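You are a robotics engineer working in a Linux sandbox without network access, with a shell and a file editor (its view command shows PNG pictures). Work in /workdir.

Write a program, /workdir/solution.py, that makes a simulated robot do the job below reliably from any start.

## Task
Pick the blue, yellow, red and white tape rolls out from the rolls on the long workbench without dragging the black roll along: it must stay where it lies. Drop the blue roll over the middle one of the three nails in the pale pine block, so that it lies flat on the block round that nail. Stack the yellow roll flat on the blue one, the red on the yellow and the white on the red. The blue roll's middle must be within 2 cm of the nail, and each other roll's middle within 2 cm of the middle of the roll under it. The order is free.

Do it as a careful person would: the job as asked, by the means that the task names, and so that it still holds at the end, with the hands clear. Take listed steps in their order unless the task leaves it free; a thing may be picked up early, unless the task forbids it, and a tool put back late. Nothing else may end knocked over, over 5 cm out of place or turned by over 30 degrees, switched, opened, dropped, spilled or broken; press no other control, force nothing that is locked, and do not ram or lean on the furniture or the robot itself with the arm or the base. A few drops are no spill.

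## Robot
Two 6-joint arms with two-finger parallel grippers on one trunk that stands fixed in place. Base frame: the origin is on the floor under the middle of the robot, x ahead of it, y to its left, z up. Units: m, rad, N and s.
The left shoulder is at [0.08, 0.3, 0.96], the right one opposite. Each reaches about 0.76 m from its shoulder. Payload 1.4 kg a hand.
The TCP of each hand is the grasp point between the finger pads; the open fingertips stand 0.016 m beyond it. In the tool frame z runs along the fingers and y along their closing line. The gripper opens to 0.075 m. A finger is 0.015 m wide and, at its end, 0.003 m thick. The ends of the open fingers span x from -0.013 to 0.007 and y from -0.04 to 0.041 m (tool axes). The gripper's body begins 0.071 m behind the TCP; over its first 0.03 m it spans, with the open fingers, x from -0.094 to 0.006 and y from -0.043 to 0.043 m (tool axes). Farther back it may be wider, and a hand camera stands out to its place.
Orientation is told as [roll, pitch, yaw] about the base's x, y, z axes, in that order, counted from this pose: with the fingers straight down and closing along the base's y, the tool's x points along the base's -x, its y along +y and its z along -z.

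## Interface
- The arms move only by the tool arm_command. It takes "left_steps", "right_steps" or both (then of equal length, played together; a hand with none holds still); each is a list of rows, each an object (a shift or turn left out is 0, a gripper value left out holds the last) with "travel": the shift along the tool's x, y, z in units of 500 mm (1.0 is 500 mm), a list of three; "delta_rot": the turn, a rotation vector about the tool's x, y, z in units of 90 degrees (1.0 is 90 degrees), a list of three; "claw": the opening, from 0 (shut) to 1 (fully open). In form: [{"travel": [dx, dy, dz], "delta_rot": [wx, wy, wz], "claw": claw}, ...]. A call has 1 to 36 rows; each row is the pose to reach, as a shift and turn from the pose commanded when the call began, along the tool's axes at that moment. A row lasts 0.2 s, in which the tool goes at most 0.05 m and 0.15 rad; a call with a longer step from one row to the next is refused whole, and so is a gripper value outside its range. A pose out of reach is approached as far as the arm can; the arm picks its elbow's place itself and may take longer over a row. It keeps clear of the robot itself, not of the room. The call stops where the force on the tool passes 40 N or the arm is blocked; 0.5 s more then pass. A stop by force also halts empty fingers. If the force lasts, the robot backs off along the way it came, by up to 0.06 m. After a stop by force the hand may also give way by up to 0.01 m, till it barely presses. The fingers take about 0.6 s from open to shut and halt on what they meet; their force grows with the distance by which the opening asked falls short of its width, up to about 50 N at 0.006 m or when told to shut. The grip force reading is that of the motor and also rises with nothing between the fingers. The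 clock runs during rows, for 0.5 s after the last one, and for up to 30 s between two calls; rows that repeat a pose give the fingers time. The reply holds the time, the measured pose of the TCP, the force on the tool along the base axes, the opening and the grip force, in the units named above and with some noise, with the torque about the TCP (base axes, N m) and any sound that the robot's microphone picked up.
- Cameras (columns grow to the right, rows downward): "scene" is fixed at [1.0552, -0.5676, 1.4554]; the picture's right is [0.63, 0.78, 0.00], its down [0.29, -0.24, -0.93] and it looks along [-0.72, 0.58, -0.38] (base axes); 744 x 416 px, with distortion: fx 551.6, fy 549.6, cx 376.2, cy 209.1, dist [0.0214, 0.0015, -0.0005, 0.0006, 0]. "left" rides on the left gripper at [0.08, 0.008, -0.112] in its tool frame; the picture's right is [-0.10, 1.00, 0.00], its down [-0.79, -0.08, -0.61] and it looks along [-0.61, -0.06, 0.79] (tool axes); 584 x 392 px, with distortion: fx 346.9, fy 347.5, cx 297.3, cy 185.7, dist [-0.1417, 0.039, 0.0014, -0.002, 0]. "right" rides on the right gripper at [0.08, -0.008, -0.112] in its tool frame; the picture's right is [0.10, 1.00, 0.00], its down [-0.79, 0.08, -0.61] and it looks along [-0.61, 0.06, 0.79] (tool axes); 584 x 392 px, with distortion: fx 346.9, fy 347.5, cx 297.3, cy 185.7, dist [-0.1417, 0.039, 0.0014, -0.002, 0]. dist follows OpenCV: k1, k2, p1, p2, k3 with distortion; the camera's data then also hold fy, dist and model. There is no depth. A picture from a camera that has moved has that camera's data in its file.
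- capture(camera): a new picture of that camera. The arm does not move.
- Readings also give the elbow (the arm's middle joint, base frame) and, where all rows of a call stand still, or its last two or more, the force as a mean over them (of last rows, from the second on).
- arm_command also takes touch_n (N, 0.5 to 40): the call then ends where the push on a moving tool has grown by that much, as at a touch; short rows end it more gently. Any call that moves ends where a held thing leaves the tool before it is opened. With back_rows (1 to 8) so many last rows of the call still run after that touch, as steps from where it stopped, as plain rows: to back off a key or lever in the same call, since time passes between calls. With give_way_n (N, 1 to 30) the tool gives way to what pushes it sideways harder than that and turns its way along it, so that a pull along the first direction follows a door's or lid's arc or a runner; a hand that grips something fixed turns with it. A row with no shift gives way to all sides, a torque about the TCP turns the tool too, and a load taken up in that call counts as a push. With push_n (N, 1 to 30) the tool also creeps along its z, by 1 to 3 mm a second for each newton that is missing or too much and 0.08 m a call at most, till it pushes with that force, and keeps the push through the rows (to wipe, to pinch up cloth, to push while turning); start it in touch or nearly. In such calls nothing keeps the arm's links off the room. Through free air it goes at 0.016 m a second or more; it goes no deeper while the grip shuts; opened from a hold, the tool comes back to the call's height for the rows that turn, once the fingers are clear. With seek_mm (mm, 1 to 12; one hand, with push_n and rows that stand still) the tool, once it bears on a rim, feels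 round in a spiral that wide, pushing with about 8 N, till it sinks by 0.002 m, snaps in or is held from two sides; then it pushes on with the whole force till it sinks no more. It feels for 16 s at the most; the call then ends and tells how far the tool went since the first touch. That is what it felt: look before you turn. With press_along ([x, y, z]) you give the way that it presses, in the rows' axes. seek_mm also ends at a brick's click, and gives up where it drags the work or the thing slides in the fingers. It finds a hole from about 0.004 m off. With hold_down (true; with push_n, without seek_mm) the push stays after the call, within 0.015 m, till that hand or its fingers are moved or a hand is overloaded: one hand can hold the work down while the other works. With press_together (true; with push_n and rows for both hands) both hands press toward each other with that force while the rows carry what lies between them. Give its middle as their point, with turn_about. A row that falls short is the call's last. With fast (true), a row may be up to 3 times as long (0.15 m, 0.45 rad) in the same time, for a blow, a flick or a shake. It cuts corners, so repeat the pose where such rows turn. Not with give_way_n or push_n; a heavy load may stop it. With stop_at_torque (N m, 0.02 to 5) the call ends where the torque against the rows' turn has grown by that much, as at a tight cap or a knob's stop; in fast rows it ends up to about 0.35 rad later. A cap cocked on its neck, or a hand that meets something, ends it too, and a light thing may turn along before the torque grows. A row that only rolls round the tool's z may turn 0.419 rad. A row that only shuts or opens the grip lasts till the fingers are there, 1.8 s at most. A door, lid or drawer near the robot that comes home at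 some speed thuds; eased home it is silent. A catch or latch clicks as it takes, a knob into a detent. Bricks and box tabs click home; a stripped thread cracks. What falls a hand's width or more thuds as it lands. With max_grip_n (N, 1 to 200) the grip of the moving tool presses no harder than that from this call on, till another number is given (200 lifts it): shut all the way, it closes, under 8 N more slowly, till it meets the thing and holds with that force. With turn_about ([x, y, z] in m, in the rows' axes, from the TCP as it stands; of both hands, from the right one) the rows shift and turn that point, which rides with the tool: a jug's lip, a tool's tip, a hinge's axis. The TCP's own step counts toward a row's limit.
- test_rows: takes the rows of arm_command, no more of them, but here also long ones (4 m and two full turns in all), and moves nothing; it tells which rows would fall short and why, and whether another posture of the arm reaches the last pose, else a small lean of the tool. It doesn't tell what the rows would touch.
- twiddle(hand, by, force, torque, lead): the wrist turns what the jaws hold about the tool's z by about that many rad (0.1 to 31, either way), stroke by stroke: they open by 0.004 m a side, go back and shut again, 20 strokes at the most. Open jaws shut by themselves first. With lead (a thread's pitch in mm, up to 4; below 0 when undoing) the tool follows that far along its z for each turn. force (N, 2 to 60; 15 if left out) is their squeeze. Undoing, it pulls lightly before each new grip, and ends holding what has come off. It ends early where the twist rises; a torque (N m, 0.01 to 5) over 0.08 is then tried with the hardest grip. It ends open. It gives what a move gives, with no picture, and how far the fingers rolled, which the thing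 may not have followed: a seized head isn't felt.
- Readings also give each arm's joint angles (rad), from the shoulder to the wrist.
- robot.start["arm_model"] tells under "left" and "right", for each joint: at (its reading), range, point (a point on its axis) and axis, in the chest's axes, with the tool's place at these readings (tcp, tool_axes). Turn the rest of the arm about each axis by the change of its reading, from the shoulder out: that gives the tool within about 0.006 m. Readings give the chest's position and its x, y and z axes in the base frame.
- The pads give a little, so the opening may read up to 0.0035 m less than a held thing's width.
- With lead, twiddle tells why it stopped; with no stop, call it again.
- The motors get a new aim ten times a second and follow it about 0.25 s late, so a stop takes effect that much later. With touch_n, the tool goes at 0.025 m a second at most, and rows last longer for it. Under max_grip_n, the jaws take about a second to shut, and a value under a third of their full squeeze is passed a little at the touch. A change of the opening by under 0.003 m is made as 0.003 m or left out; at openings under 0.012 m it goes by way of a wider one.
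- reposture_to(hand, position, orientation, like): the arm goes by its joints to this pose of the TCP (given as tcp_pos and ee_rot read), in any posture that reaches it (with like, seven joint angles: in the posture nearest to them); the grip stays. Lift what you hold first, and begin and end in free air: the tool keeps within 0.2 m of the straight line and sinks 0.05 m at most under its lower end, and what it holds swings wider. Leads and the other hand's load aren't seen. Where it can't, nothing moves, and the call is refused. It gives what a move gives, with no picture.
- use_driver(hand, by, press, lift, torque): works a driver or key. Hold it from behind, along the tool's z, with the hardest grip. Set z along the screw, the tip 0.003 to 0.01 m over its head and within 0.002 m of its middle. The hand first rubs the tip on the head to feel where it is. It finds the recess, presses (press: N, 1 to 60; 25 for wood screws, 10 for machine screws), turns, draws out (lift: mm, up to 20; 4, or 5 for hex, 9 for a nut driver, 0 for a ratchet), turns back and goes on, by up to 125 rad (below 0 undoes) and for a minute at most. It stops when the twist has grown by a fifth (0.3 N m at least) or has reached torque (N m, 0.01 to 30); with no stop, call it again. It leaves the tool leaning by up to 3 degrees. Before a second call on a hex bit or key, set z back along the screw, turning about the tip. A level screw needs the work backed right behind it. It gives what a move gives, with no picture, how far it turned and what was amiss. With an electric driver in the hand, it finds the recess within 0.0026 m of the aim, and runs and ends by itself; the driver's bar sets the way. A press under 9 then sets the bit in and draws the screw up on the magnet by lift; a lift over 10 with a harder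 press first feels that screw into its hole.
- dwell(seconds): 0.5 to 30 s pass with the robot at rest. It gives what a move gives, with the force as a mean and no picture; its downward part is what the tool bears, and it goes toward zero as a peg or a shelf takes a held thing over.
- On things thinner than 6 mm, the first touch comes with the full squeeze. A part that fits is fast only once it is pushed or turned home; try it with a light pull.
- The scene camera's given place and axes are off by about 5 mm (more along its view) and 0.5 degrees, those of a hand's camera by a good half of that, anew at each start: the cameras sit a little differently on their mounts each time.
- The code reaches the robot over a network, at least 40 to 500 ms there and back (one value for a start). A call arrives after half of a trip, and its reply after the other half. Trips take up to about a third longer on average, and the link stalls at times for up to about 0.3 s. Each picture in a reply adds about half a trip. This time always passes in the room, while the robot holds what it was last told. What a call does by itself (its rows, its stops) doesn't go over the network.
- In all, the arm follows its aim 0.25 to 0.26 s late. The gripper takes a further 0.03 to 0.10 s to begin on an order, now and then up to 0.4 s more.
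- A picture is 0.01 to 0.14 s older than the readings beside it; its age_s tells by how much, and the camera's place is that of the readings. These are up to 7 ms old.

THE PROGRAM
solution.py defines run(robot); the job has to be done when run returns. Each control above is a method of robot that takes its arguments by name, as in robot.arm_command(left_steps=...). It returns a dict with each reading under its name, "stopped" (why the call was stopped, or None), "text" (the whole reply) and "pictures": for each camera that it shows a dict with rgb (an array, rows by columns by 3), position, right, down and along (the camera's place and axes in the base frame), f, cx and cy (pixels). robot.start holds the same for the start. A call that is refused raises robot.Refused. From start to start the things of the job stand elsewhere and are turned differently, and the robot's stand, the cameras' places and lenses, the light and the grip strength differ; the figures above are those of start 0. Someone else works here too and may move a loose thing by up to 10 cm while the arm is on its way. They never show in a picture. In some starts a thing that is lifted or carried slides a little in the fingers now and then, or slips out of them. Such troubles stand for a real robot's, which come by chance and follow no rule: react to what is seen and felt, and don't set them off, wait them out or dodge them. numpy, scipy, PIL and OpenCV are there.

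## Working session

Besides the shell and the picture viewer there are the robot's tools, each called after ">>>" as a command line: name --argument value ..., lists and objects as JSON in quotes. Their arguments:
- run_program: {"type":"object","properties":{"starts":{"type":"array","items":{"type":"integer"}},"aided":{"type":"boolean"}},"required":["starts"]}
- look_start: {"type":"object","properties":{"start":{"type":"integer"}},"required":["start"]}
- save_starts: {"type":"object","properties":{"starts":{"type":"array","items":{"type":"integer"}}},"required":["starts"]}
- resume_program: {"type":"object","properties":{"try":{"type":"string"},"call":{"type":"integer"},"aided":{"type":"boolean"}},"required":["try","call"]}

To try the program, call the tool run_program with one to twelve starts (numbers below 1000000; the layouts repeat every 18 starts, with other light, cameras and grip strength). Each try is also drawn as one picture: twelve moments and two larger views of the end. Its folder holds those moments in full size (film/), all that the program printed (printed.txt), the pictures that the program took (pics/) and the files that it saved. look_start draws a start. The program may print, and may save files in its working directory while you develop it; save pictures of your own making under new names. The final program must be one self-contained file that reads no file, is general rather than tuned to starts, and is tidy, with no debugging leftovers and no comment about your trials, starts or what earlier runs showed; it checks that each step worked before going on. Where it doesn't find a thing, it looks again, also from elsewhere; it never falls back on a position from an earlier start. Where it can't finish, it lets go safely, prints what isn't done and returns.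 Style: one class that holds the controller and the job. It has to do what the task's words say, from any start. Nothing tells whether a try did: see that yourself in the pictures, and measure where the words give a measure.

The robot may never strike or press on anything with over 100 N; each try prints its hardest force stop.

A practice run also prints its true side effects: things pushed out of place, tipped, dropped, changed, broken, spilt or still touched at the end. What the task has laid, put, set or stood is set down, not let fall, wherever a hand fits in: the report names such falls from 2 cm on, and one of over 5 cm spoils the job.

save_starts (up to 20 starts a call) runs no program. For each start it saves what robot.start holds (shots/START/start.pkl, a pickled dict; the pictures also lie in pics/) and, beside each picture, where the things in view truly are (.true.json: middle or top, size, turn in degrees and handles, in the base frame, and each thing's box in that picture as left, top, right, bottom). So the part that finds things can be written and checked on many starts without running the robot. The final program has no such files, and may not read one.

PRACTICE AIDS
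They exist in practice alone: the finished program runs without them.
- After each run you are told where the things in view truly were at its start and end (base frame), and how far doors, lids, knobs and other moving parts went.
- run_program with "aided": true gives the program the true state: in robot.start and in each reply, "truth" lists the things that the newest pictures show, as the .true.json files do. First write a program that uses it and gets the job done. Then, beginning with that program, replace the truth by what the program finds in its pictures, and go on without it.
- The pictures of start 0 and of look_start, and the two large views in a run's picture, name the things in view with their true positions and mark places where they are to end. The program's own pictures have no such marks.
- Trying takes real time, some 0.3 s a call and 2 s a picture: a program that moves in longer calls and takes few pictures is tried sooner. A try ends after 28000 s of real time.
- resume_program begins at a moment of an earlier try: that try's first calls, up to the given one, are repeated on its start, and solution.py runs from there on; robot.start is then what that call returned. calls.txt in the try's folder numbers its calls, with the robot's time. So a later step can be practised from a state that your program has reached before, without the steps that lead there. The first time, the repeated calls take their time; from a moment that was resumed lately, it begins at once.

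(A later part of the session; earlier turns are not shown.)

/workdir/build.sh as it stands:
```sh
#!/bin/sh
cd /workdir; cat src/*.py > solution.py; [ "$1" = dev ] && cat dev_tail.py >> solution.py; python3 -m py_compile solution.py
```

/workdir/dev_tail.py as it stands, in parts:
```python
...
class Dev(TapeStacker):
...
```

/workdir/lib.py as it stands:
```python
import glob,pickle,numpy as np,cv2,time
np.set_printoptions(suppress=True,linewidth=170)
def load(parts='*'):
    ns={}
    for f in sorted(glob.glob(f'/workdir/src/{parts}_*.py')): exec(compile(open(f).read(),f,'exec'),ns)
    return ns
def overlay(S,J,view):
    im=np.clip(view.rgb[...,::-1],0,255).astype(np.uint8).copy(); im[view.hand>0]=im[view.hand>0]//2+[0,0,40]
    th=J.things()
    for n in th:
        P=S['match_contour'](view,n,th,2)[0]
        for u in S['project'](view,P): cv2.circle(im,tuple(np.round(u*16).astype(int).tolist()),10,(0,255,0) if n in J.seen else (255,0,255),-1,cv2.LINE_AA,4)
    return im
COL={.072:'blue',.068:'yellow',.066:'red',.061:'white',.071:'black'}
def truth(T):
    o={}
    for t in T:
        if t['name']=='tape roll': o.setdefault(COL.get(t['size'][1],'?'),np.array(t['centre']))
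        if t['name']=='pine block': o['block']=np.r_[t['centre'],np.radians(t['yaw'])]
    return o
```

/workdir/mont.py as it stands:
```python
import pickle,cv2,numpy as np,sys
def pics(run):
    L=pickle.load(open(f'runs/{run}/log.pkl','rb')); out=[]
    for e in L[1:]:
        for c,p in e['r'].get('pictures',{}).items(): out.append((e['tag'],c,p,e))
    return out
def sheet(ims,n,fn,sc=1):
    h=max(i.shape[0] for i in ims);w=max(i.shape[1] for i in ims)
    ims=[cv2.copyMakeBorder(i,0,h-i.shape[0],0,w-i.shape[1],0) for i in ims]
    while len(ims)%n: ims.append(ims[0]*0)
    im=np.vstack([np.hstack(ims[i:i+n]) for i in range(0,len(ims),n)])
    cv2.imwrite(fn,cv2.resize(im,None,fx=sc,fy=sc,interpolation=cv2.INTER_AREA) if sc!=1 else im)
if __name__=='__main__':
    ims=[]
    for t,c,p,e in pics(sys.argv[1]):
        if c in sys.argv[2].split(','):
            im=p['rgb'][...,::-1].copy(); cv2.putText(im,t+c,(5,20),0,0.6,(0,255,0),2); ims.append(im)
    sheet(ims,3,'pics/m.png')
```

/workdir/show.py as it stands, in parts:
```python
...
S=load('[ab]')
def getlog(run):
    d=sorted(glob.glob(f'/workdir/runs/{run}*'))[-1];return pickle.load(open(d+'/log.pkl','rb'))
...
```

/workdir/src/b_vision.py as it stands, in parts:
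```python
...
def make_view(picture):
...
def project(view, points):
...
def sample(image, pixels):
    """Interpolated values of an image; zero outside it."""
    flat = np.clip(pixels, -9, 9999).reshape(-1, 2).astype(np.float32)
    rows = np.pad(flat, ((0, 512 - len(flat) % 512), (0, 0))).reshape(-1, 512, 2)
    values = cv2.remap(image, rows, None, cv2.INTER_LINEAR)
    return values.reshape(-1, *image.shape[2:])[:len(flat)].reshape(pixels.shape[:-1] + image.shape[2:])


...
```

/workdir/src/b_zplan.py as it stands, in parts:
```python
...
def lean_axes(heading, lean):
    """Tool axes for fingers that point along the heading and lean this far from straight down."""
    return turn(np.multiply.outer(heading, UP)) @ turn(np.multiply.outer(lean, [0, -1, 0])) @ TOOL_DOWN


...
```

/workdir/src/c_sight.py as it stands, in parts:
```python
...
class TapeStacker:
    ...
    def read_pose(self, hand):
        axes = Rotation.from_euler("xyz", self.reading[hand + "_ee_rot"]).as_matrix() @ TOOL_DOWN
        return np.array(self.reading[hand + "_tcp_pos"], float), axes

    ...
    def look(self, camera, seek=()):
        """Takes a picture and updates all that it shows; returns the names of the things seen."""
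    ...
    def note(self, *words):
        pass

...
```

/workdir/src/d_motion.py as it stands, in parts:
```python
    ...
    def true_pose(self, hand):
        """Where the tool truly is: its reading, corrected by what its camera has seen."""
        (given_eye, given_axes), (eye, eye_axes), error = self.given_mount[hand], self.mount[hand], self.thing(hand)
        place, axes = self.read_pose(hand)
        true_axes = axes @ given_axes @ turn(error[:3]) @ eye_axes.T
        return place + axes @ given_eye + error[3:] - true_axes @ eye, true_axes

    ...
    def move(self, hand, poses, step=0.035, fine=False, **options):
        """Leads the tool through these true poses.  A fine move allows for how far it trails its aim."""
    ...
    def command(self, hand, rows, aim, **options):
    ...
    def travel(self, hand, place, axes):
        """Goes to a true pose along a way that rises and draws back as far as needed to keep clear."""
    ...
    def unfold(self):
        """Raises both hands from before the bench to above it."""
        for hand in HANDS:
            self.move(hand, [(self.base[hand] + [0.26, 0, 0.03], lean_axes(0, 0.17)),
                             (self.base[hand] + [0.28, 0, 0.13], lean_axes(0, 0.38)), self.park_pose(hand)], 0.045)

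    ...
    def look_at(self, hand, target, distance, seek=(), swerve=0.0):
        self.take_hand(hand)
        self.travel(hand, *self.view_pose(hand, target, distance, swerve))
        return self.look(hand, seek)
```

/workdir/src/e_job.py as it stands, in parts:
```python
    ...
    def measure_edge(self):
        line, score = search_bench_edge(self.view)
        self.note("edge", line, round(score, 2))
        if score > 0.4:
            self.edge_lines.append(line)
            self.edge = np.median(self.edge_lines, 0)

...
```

```bash
cd /workdir; cat > ex4.py <<'E'
def work(s):
    s.unfold(); s.look('scene',('block',)); h='left'
    s.look_at(h,np.array([.56,.13,.95]),.36,set(THINGS)-{'block'}); s.measure_edge()
    s.look_at(h,np.array([.56,.13,.95]),.28,set(THINGS)-s.known)
    for lean,z0 in((68,.995),(58,.975),(40,.965)):
        R=lean_axes(-0.12,np.radians(lean));p=np.array([.665,.21,z0])
        s.travel(h,p+UP*.02,R); s.move(h,[(p,R)],.006); s.look(h)
        for k in range(12):
            a=s.aim[h]; s.command(h,[dict(travel=(-UP*.0015*j@a[1]/.5).tolist()) for j in(1,2)],(a[0]-UP*.003,a[1]))
            t,A=s.true_pose(h); cam=t+A@s.mount[h][0]
            s.note('lean %.1f cam %.1f tip %.1f'%(np.degrees(np.arccos(-A[2,2])),(cam[2]-.93)*1e3,((t+A@[.006,0,.016])[2]-.93)*1e3),'lagz %.1f'%((s.read_pose(h)[0]-s.aim[h][0])[2]*1e3),'F',s.reading[h+'_wrist_force'],s.reading[h+'_ft_torque'])
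            if (s.read_pose(h)[0]-s.aim[h][0])[2]>.016: break
        s.look(h); s.move(h,[(p+UP*.03,R)],.01)
Dev.work=work
E
./build.sh dev; cat ex4.py >> solution.py
```

```text
(no output)
```

>>> run_program --starts '[0]' --aided true

```text
start 0: the program ran to its end; ended at 52 s after 42 calls; force stops 0; side effects: none; picture: runs/009_start0/film.png
truly, at the start (base frame, m): tape roll middle [0.56, 0.088, 0.977], turned -180.0 degrees; pine block middle [0.565, -0.11, 0.96], turned -45.0 degrees; tape roll middle [0.555, 0.08, 0.958], turned 180.0 degrees; tape roll middle [0.604, 0.065, 0.939], turned -180.0 degrees; tape roll middle [0.549, 0.055, 0.939], turned -180.0 degrees; tape roll middle [0.57, 0.13, 0.939], turned -180.0 degrees; first started nail middle [0.516, -0.06, 0.995], slid to 0.0 (shut 0.0, open 0.023); second started nail middle [0.565, -0.11, 0.995], slid to 0.0 (shut 0.0, open 0.023); third started nail middle [0.614, -0.16, 0.995], slid to 0.0 (shut 0.0, open 0.023); bench vice spindle handle middle [0.332, 0.695, 0.966], turned to -0.0 degrees (shut 0.0, open 4320.0); hex key middle [0.683, -0.315, 0.706], turned -89.0 degrees; hex key middle [0.683, -0.436, 0.706], turned -92.0 degrees; hex key drawer middle [0.699, -0.41, 0.72], slid to 0.0 (shut 0.0, open 0.296)
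truly, at the end (base frame, m): tape roll middle [0.56, 0.088, 0.977], turned -180.0 degrees; pine block middle [0.565, -0.11, 0.96], turned -45.0 degrees; tape roll middle [0.555, 0.08, 0.958], turned 180.0 degrees; tape roll middle [0.604, 0.065, 0.939], turned -180.0 degrees; tape roll middle [0.549, 0.055, 0.939], turned -180.0 degrees; flat file middle [0.737, 0.25, 0.943], turned -89.0 degrees; flat screwdriver middle [0.792, 0.255, 0.943], turned -91.0 degrees; tape roll middle [0.57, 0.13, 0.939], turned -180.0 degrees; centre punch middle [0.823, 0.29, 0.936], turned -88.0 degrees; second slotted screw middle [0.93, 0.2, 0.965], turned to 0.0 degrees (shut 0.0, open 720.0); hinge board middle [0.93, 0.23, 0.947], turned -90.0 degrees; marked plate middle [0.835, -0.01, 0.932], turned -95.0 degrees; second started nail middle [0.565, -0.11, 0.995], slid to 0.0 (shut 0.0, open 0.023); third started nail middle [0.614, -0.16, 0.995], slid to 0.0 (shut 0.0, open 0.023); first started nail middle [0.516, -0.06, 0.995], slid to 0.0 (shut 0.0, open 0.023); steel plate middle [0.81, 0.47, 0.934], turned -92.0 degrees
truly, parts that move: first started nail slides from 0 (shut) to 23 (open) mm: 0 at the start, 0 to 0 on the way, 0 at the end; second started nail slides from 0 (shut) to 23 (open) mm: 0 at the start, 0 to 0 on the way, 0 at the end; third started nail slides from 0 (shut) to 23 (open) mm: 0 at the start, 0 to 0 on the way, 0 at the end; bench vice spindle handle turns from 0 (shut) to 4320 (open) degrees: -0 at the start, -0 to -0 on the way, -0 at the end; hex key drawer slides from 0 (shut) to 296 (open) mm: 0 at the start, 0 to 0 on the way, 0 at the end; bench vice moving jaw slides from 0 (shut) to 72 (open) mm: -0 at the start, -0 to -0 on the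 way, -0 at the end; second slotted screw turns from 0 (shut) to 720 (open) degrees: 0 at the start, 0 to 0 on the way, 0 at the end; first slotted screw turns from 0 (shut) to 720 (open) degrees: 0 at the start, 0 to 0 on the way, 0 at the end
Traceback (most recent call last):
  File "solution.py", line 1099, in run
    try: j.work()
         ~~~~~~^^
  File "solution.py", line 1109, in work
    s.travel(h,p+UP*.02,R); s.move(h,[(p,R)],.006); s.look(h)
    ~~~~~~~~^^^^^^^^^^^^^^
  File "solution.py", line 866, in travel
    self.move(hand, list(zip(places[1:], frames[1:])))
    ~~~~~~~~~^^^^^^^^^^^^^^^^^^^^^^^^^^^^^^^^^^^^^^^^^
  File "solution.py", line 822, in move
    self.command(hand, rows, part[-1], **options)
    ~~~~~~~~~~~~^^^^^^^^^^^^^^^^^^^^^^^^^^^^^^^^^
  File "solution.py", line 1086, in command
    try: super().command(hand, rows, aim, **o)
         ~~~~~~~~~~~~~~~^^^^^^^^^^^^^^^^^^^^^^
  File "solution.py", line 831, in command
    raise Setback(f"the {hand} arm was stopped: {trouble}")
RuntimeError: the left arm was stopped: it fell short of its aim
calls 43 cpu 3
```

```bash
cd /workdir; grep -v ' cmd ' runs/009_start0/notes.txt | cut -c1-170
```

```text
[3] look s blo:a179/0/76
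[3]    err blo[-10  -8   0] cam [ 0.  0. -0.] [-0.  0.  2.]
[3] travel left 8 room 0.163 slack 0.044
[5] look l blo:e177/92/67 blu:a100/0/96 yel:a55/0/92 red!:a50/0/34 whi:a57/0/95 bla:a59/0/79
[5]    err blo[-2 -2  0] blu[-1 -1 -1] yel[-2 -1  0] whi[-1 -2 -1] bla[-1 -1 -2] cam [-2.7  1.1 -1.6] [-2. -2. -0.]
[5] edge [0.456 0.01 ] 1.32
[5] travel left 6 room 0.111 slack 0.043
[7] look l blo:e183/91/66 blu:e100/100/94 yel:e60/43/92 red!:a41/0/37 whi:e56/52/94 bla:e62/82/79
[7]    err blo[ 0 -2  0] blu[-1  0  1] yel[-1  0  1] whi[-1  0  1] bla[-1  0  1] cam [-3.   1.4 -1.4] [-3. -3. -1.]
[7] travel left 12 room 0.041 slack 0.043
[10] look l 
[10]    err blo[ 0 -2  0] blu[-1  0  1] yel[-1  0  1] whi[-1  0  1] bla[-1  0  1] cam [-3.   1.4 -1.4] [-3. -3. -1.]
[11] lean 68.4 cam 38.6 tip 59.0 lagz 8.5 F [0.4, -0.5, 1.7] [0.01, 0.06, -0.01]
[12] lean 68.4 cam 36.0 tip 56.4 lagz 8.9 F [0.0, -0.6, 1.6] [-0.01, 0.08, 0.01]
[13] lean 68.5 cam 33.7 tip 54.2 lagz 9.7 F [-0.4, -0.9, 2.1] [0.04, 0.06, 0.02]
[14] lean 68.6 cam 29.8 tip 50.6 lagz 9.1 F [0.1, 0.1, 2.2] [0.0, 0.07, 0.02]
[15] lean 68.4 cam 26.1 tip 46.4 lagz 7.9 F [0.0, 0.5, 1.8] [0.03, 0.07, 0.01]
[16] lean 68.6 cam 23.1 tip 43.9 lagz 8.4 F [1.1, 0.1, 1.2] [-0.01, 0.09, -0.03]
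[17] lean 68.6 cam 20.3 tip 41.1 lagz 8.6 F [4.8, -2.0, 2.5] [0.0, 0.15, 0.02]
[18] lean 68.5 cam 17.3 tip 37.8 lagz 8.3 F [-0.4, -0.3, 2.6] [0.04, 0.06, 0.01]
[19] lean 68.6 cam 15.0 tip 35.8 lagz 9.3 F [0.2, -0.9, 2.7] [0.02, 0.07, 0.02]
[20] lean 68.4 cam 11.3 tip 31.7 lagz 8.2 F [-2.2, 0.8, 2.2] [0.05, 0.06, 0.01]
[21] lean 68.6 cam 10.0 tip 30.8 lagz 10.3 F [0.9, -1.2, 3.9] [0.08, 0.55, -0.03]
[22] lean 68.6 cam 9.8 tip 30.6 lagz 13.1 F [1.1, -0.4, 4.8] [0.11, 0.87, -0.01]
[23] look l 
[23]    err blo[ 0 -2  0] blu[-1  0  1] yel[-1  0  1] whi[-1  0  1] bla[-1  0  1] cam [-3.   1.4 -1.4] [-3. -3. -1.]
[24] travel left 3 room 0.038 slack 0.042
[27] look l 
[27]    err blo[ 0 -2  0] blu[-1  0  1] yel[-1  0  1] whi[-1  0  1] bla[-1  0  1] cam [-3.   1.4 -1.4] [-3. -3. -1.]
[28] lean 58.5 cam 39.9 tip 35.3 lagz 6.8 F [-6.4, 0.7, 0.3] [-0.05, 0.02, 0.05]
[29] lean 58.5 cam 38.3 tip 33.7 lagz 8.2 F [-6.2, 0.9, 0.4] [0.02, -0.02, 0.0]
[30] lean 58.6 cam 35.5 tip 31.2 lagz 8.7 F [-0.4, 0.6, 0.7] [0.04, 0.06, -0.02]
[31] lean 58.4 cam 31.9 tip 27.0 lagz 7.5 F [-4.0, 0.3, 1.6] [0.05, 0.04, -0.01]
[32] lean 58.4 cam 28.3 tip 23.4 lagz 6.9 F [0.1, -0.6, 3.8] [0.05, 0.12, -0.02]
[33] lean 58.6 cam 26.0 tip 21.7 lagz 8.2 F [6.0, -0.4, 2.1] [0.05, 0.07, 0.02]
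[34] lean 58.6 cam 24.6 tip 20.3 lagz 9.8 F [0.3, -0.4, 1.6] [0.04, 0.04, -0.02]
[35] lean 58.7 cam 22.0 tip 17.8 lagz 10.3 F [-0.7, 0.2, 1.7] [0.02, 0.02, 0.01]
[36] lean 58.7 cam 18.9 tip 14.7 lagz 10.2 F [2.6, -0.6, 1.8] [0.02, 0.08, 0.03]
[37] lean 58.6 cam 14.9 tip 10.5 lagz 9.0 F [-0.2, 0.0, 1.8] [0.05, 0.08, -0.03]
[38] lean 58.6 cam 11.9 tip 7.5 lagz 9.0 F [1.2, 0.0, 1.7] [0.05, 0.05, 0.02]
[39] lean 58.5 cam 9.3 tip 4.7 lagz 9.2 F [-5.7, 1.2, 1.7] [0.05, 0.08, 0.0]
[40] look l 
[40]    err blo[ 0 -2  0] blu[-1  0  1] yel[-1  0  1] whi[-1  0  1] bla[-1  0  1] cam [-3.   1.4 -1.4] [-3. -3. -1.]
[41] travel left 4 room 0.042 slack -0.026
Traceback (most recent call last):
  File "solution.py", line 1099, in run
    try: j.work()
         ~~~~~~^^
  File "solution.py", line 1109, in work
    s.travel(h,p+UP*.02,R); s.move(h,[(p,R)],.006); s.look(h)
    ~~~~~~~~^^^^^^^^^^^^^^
  File "solution.py", line 866, in travel
    self.move(hand, list(zip(places[1:], frames[1:])))
    ~~~~~~~~~^^^^^^^^^^^^^^^^^^^^^^^^^^^^^^^^^^^^^^^^^
  File "solution.py", line 822, in move
    self.command(hand, rows, part[-1], **options)
    ~~~~~~~~~~~~^^^^^^^^^^^^^^^^^^^^^^^^^^^^^^^^^
  File "solution.py", line 1086, in command
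    try: super().command(hand, rows, aim, **o)
         ~~~~~~~~~~~~~~~^^^^^^^^^^^^^^^^^^^^^^
  File "solution.py", line 831, in command
    raise Setback(f"the {hand} arm was stopped: {trouble}")
RuntimeError: the left arm was stopped: it fell short of its aim
```

```bash
cd /workdir; cat > t_edge.py <<'E'
from show import *
globals().update({k:v for k,v in S.items() if not k.startswith('__')})
ims=[]
for run,idx in(('007_start0',[5,10,12,99,101]),('007_start3',[5,10,12])):
    L=getlog(run)
    for i in idx:
        e=L[i];c,p=list(e['r']['pictures'].items())[0];v=make_view(p);d=e['dbg'];v.eye,v.axes=d['eye'],d['axes']
        T=truth(e['r']['truth']);n=[k for k in T if k in d['seen']][0];off=d['things'][n][:3]-T[n][:3]
        # rectify onto plane x=0.47 (true frame)
        ys=np.arange(-.35,.45,.002);zs=np.arange(.96,.85,-.001)
        P=np.stack(np.broadcast_arrays(.47,ys[None,:],zs[:,None]),-1)+off
        im=sample(v.rgb,project(v,P))[...,::-1].astype(np.uint8).copy()
        for z in(30,70,80): im[z,::8]=(255,0,0)
        print(run,i,c,np.round(v.eye,2));ims.append(cv2.resize(im,None,fx=1.8,fy=1.8))
sheet(ims,2,'pics/m.png')
E
python3 t_edge.py
```

```text
007_start0 5 left [0.28 0.14 1.18]
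007_start0 10 right [ 0.26 -0.17  1.2 ]
007_start0 12 right [ 0.36 -0.08  1.1 ]
007_start0 99 right [0.36 0.04 0.98]
007_start0 101 right [0.38 0.07 0.95]
007_start3 5 left [0.27 0.24 1.17]
007_start3 10 right [ 0.29 -0.09  1.17]
007_start3 12 right [0.38 0.04 1.03]
```

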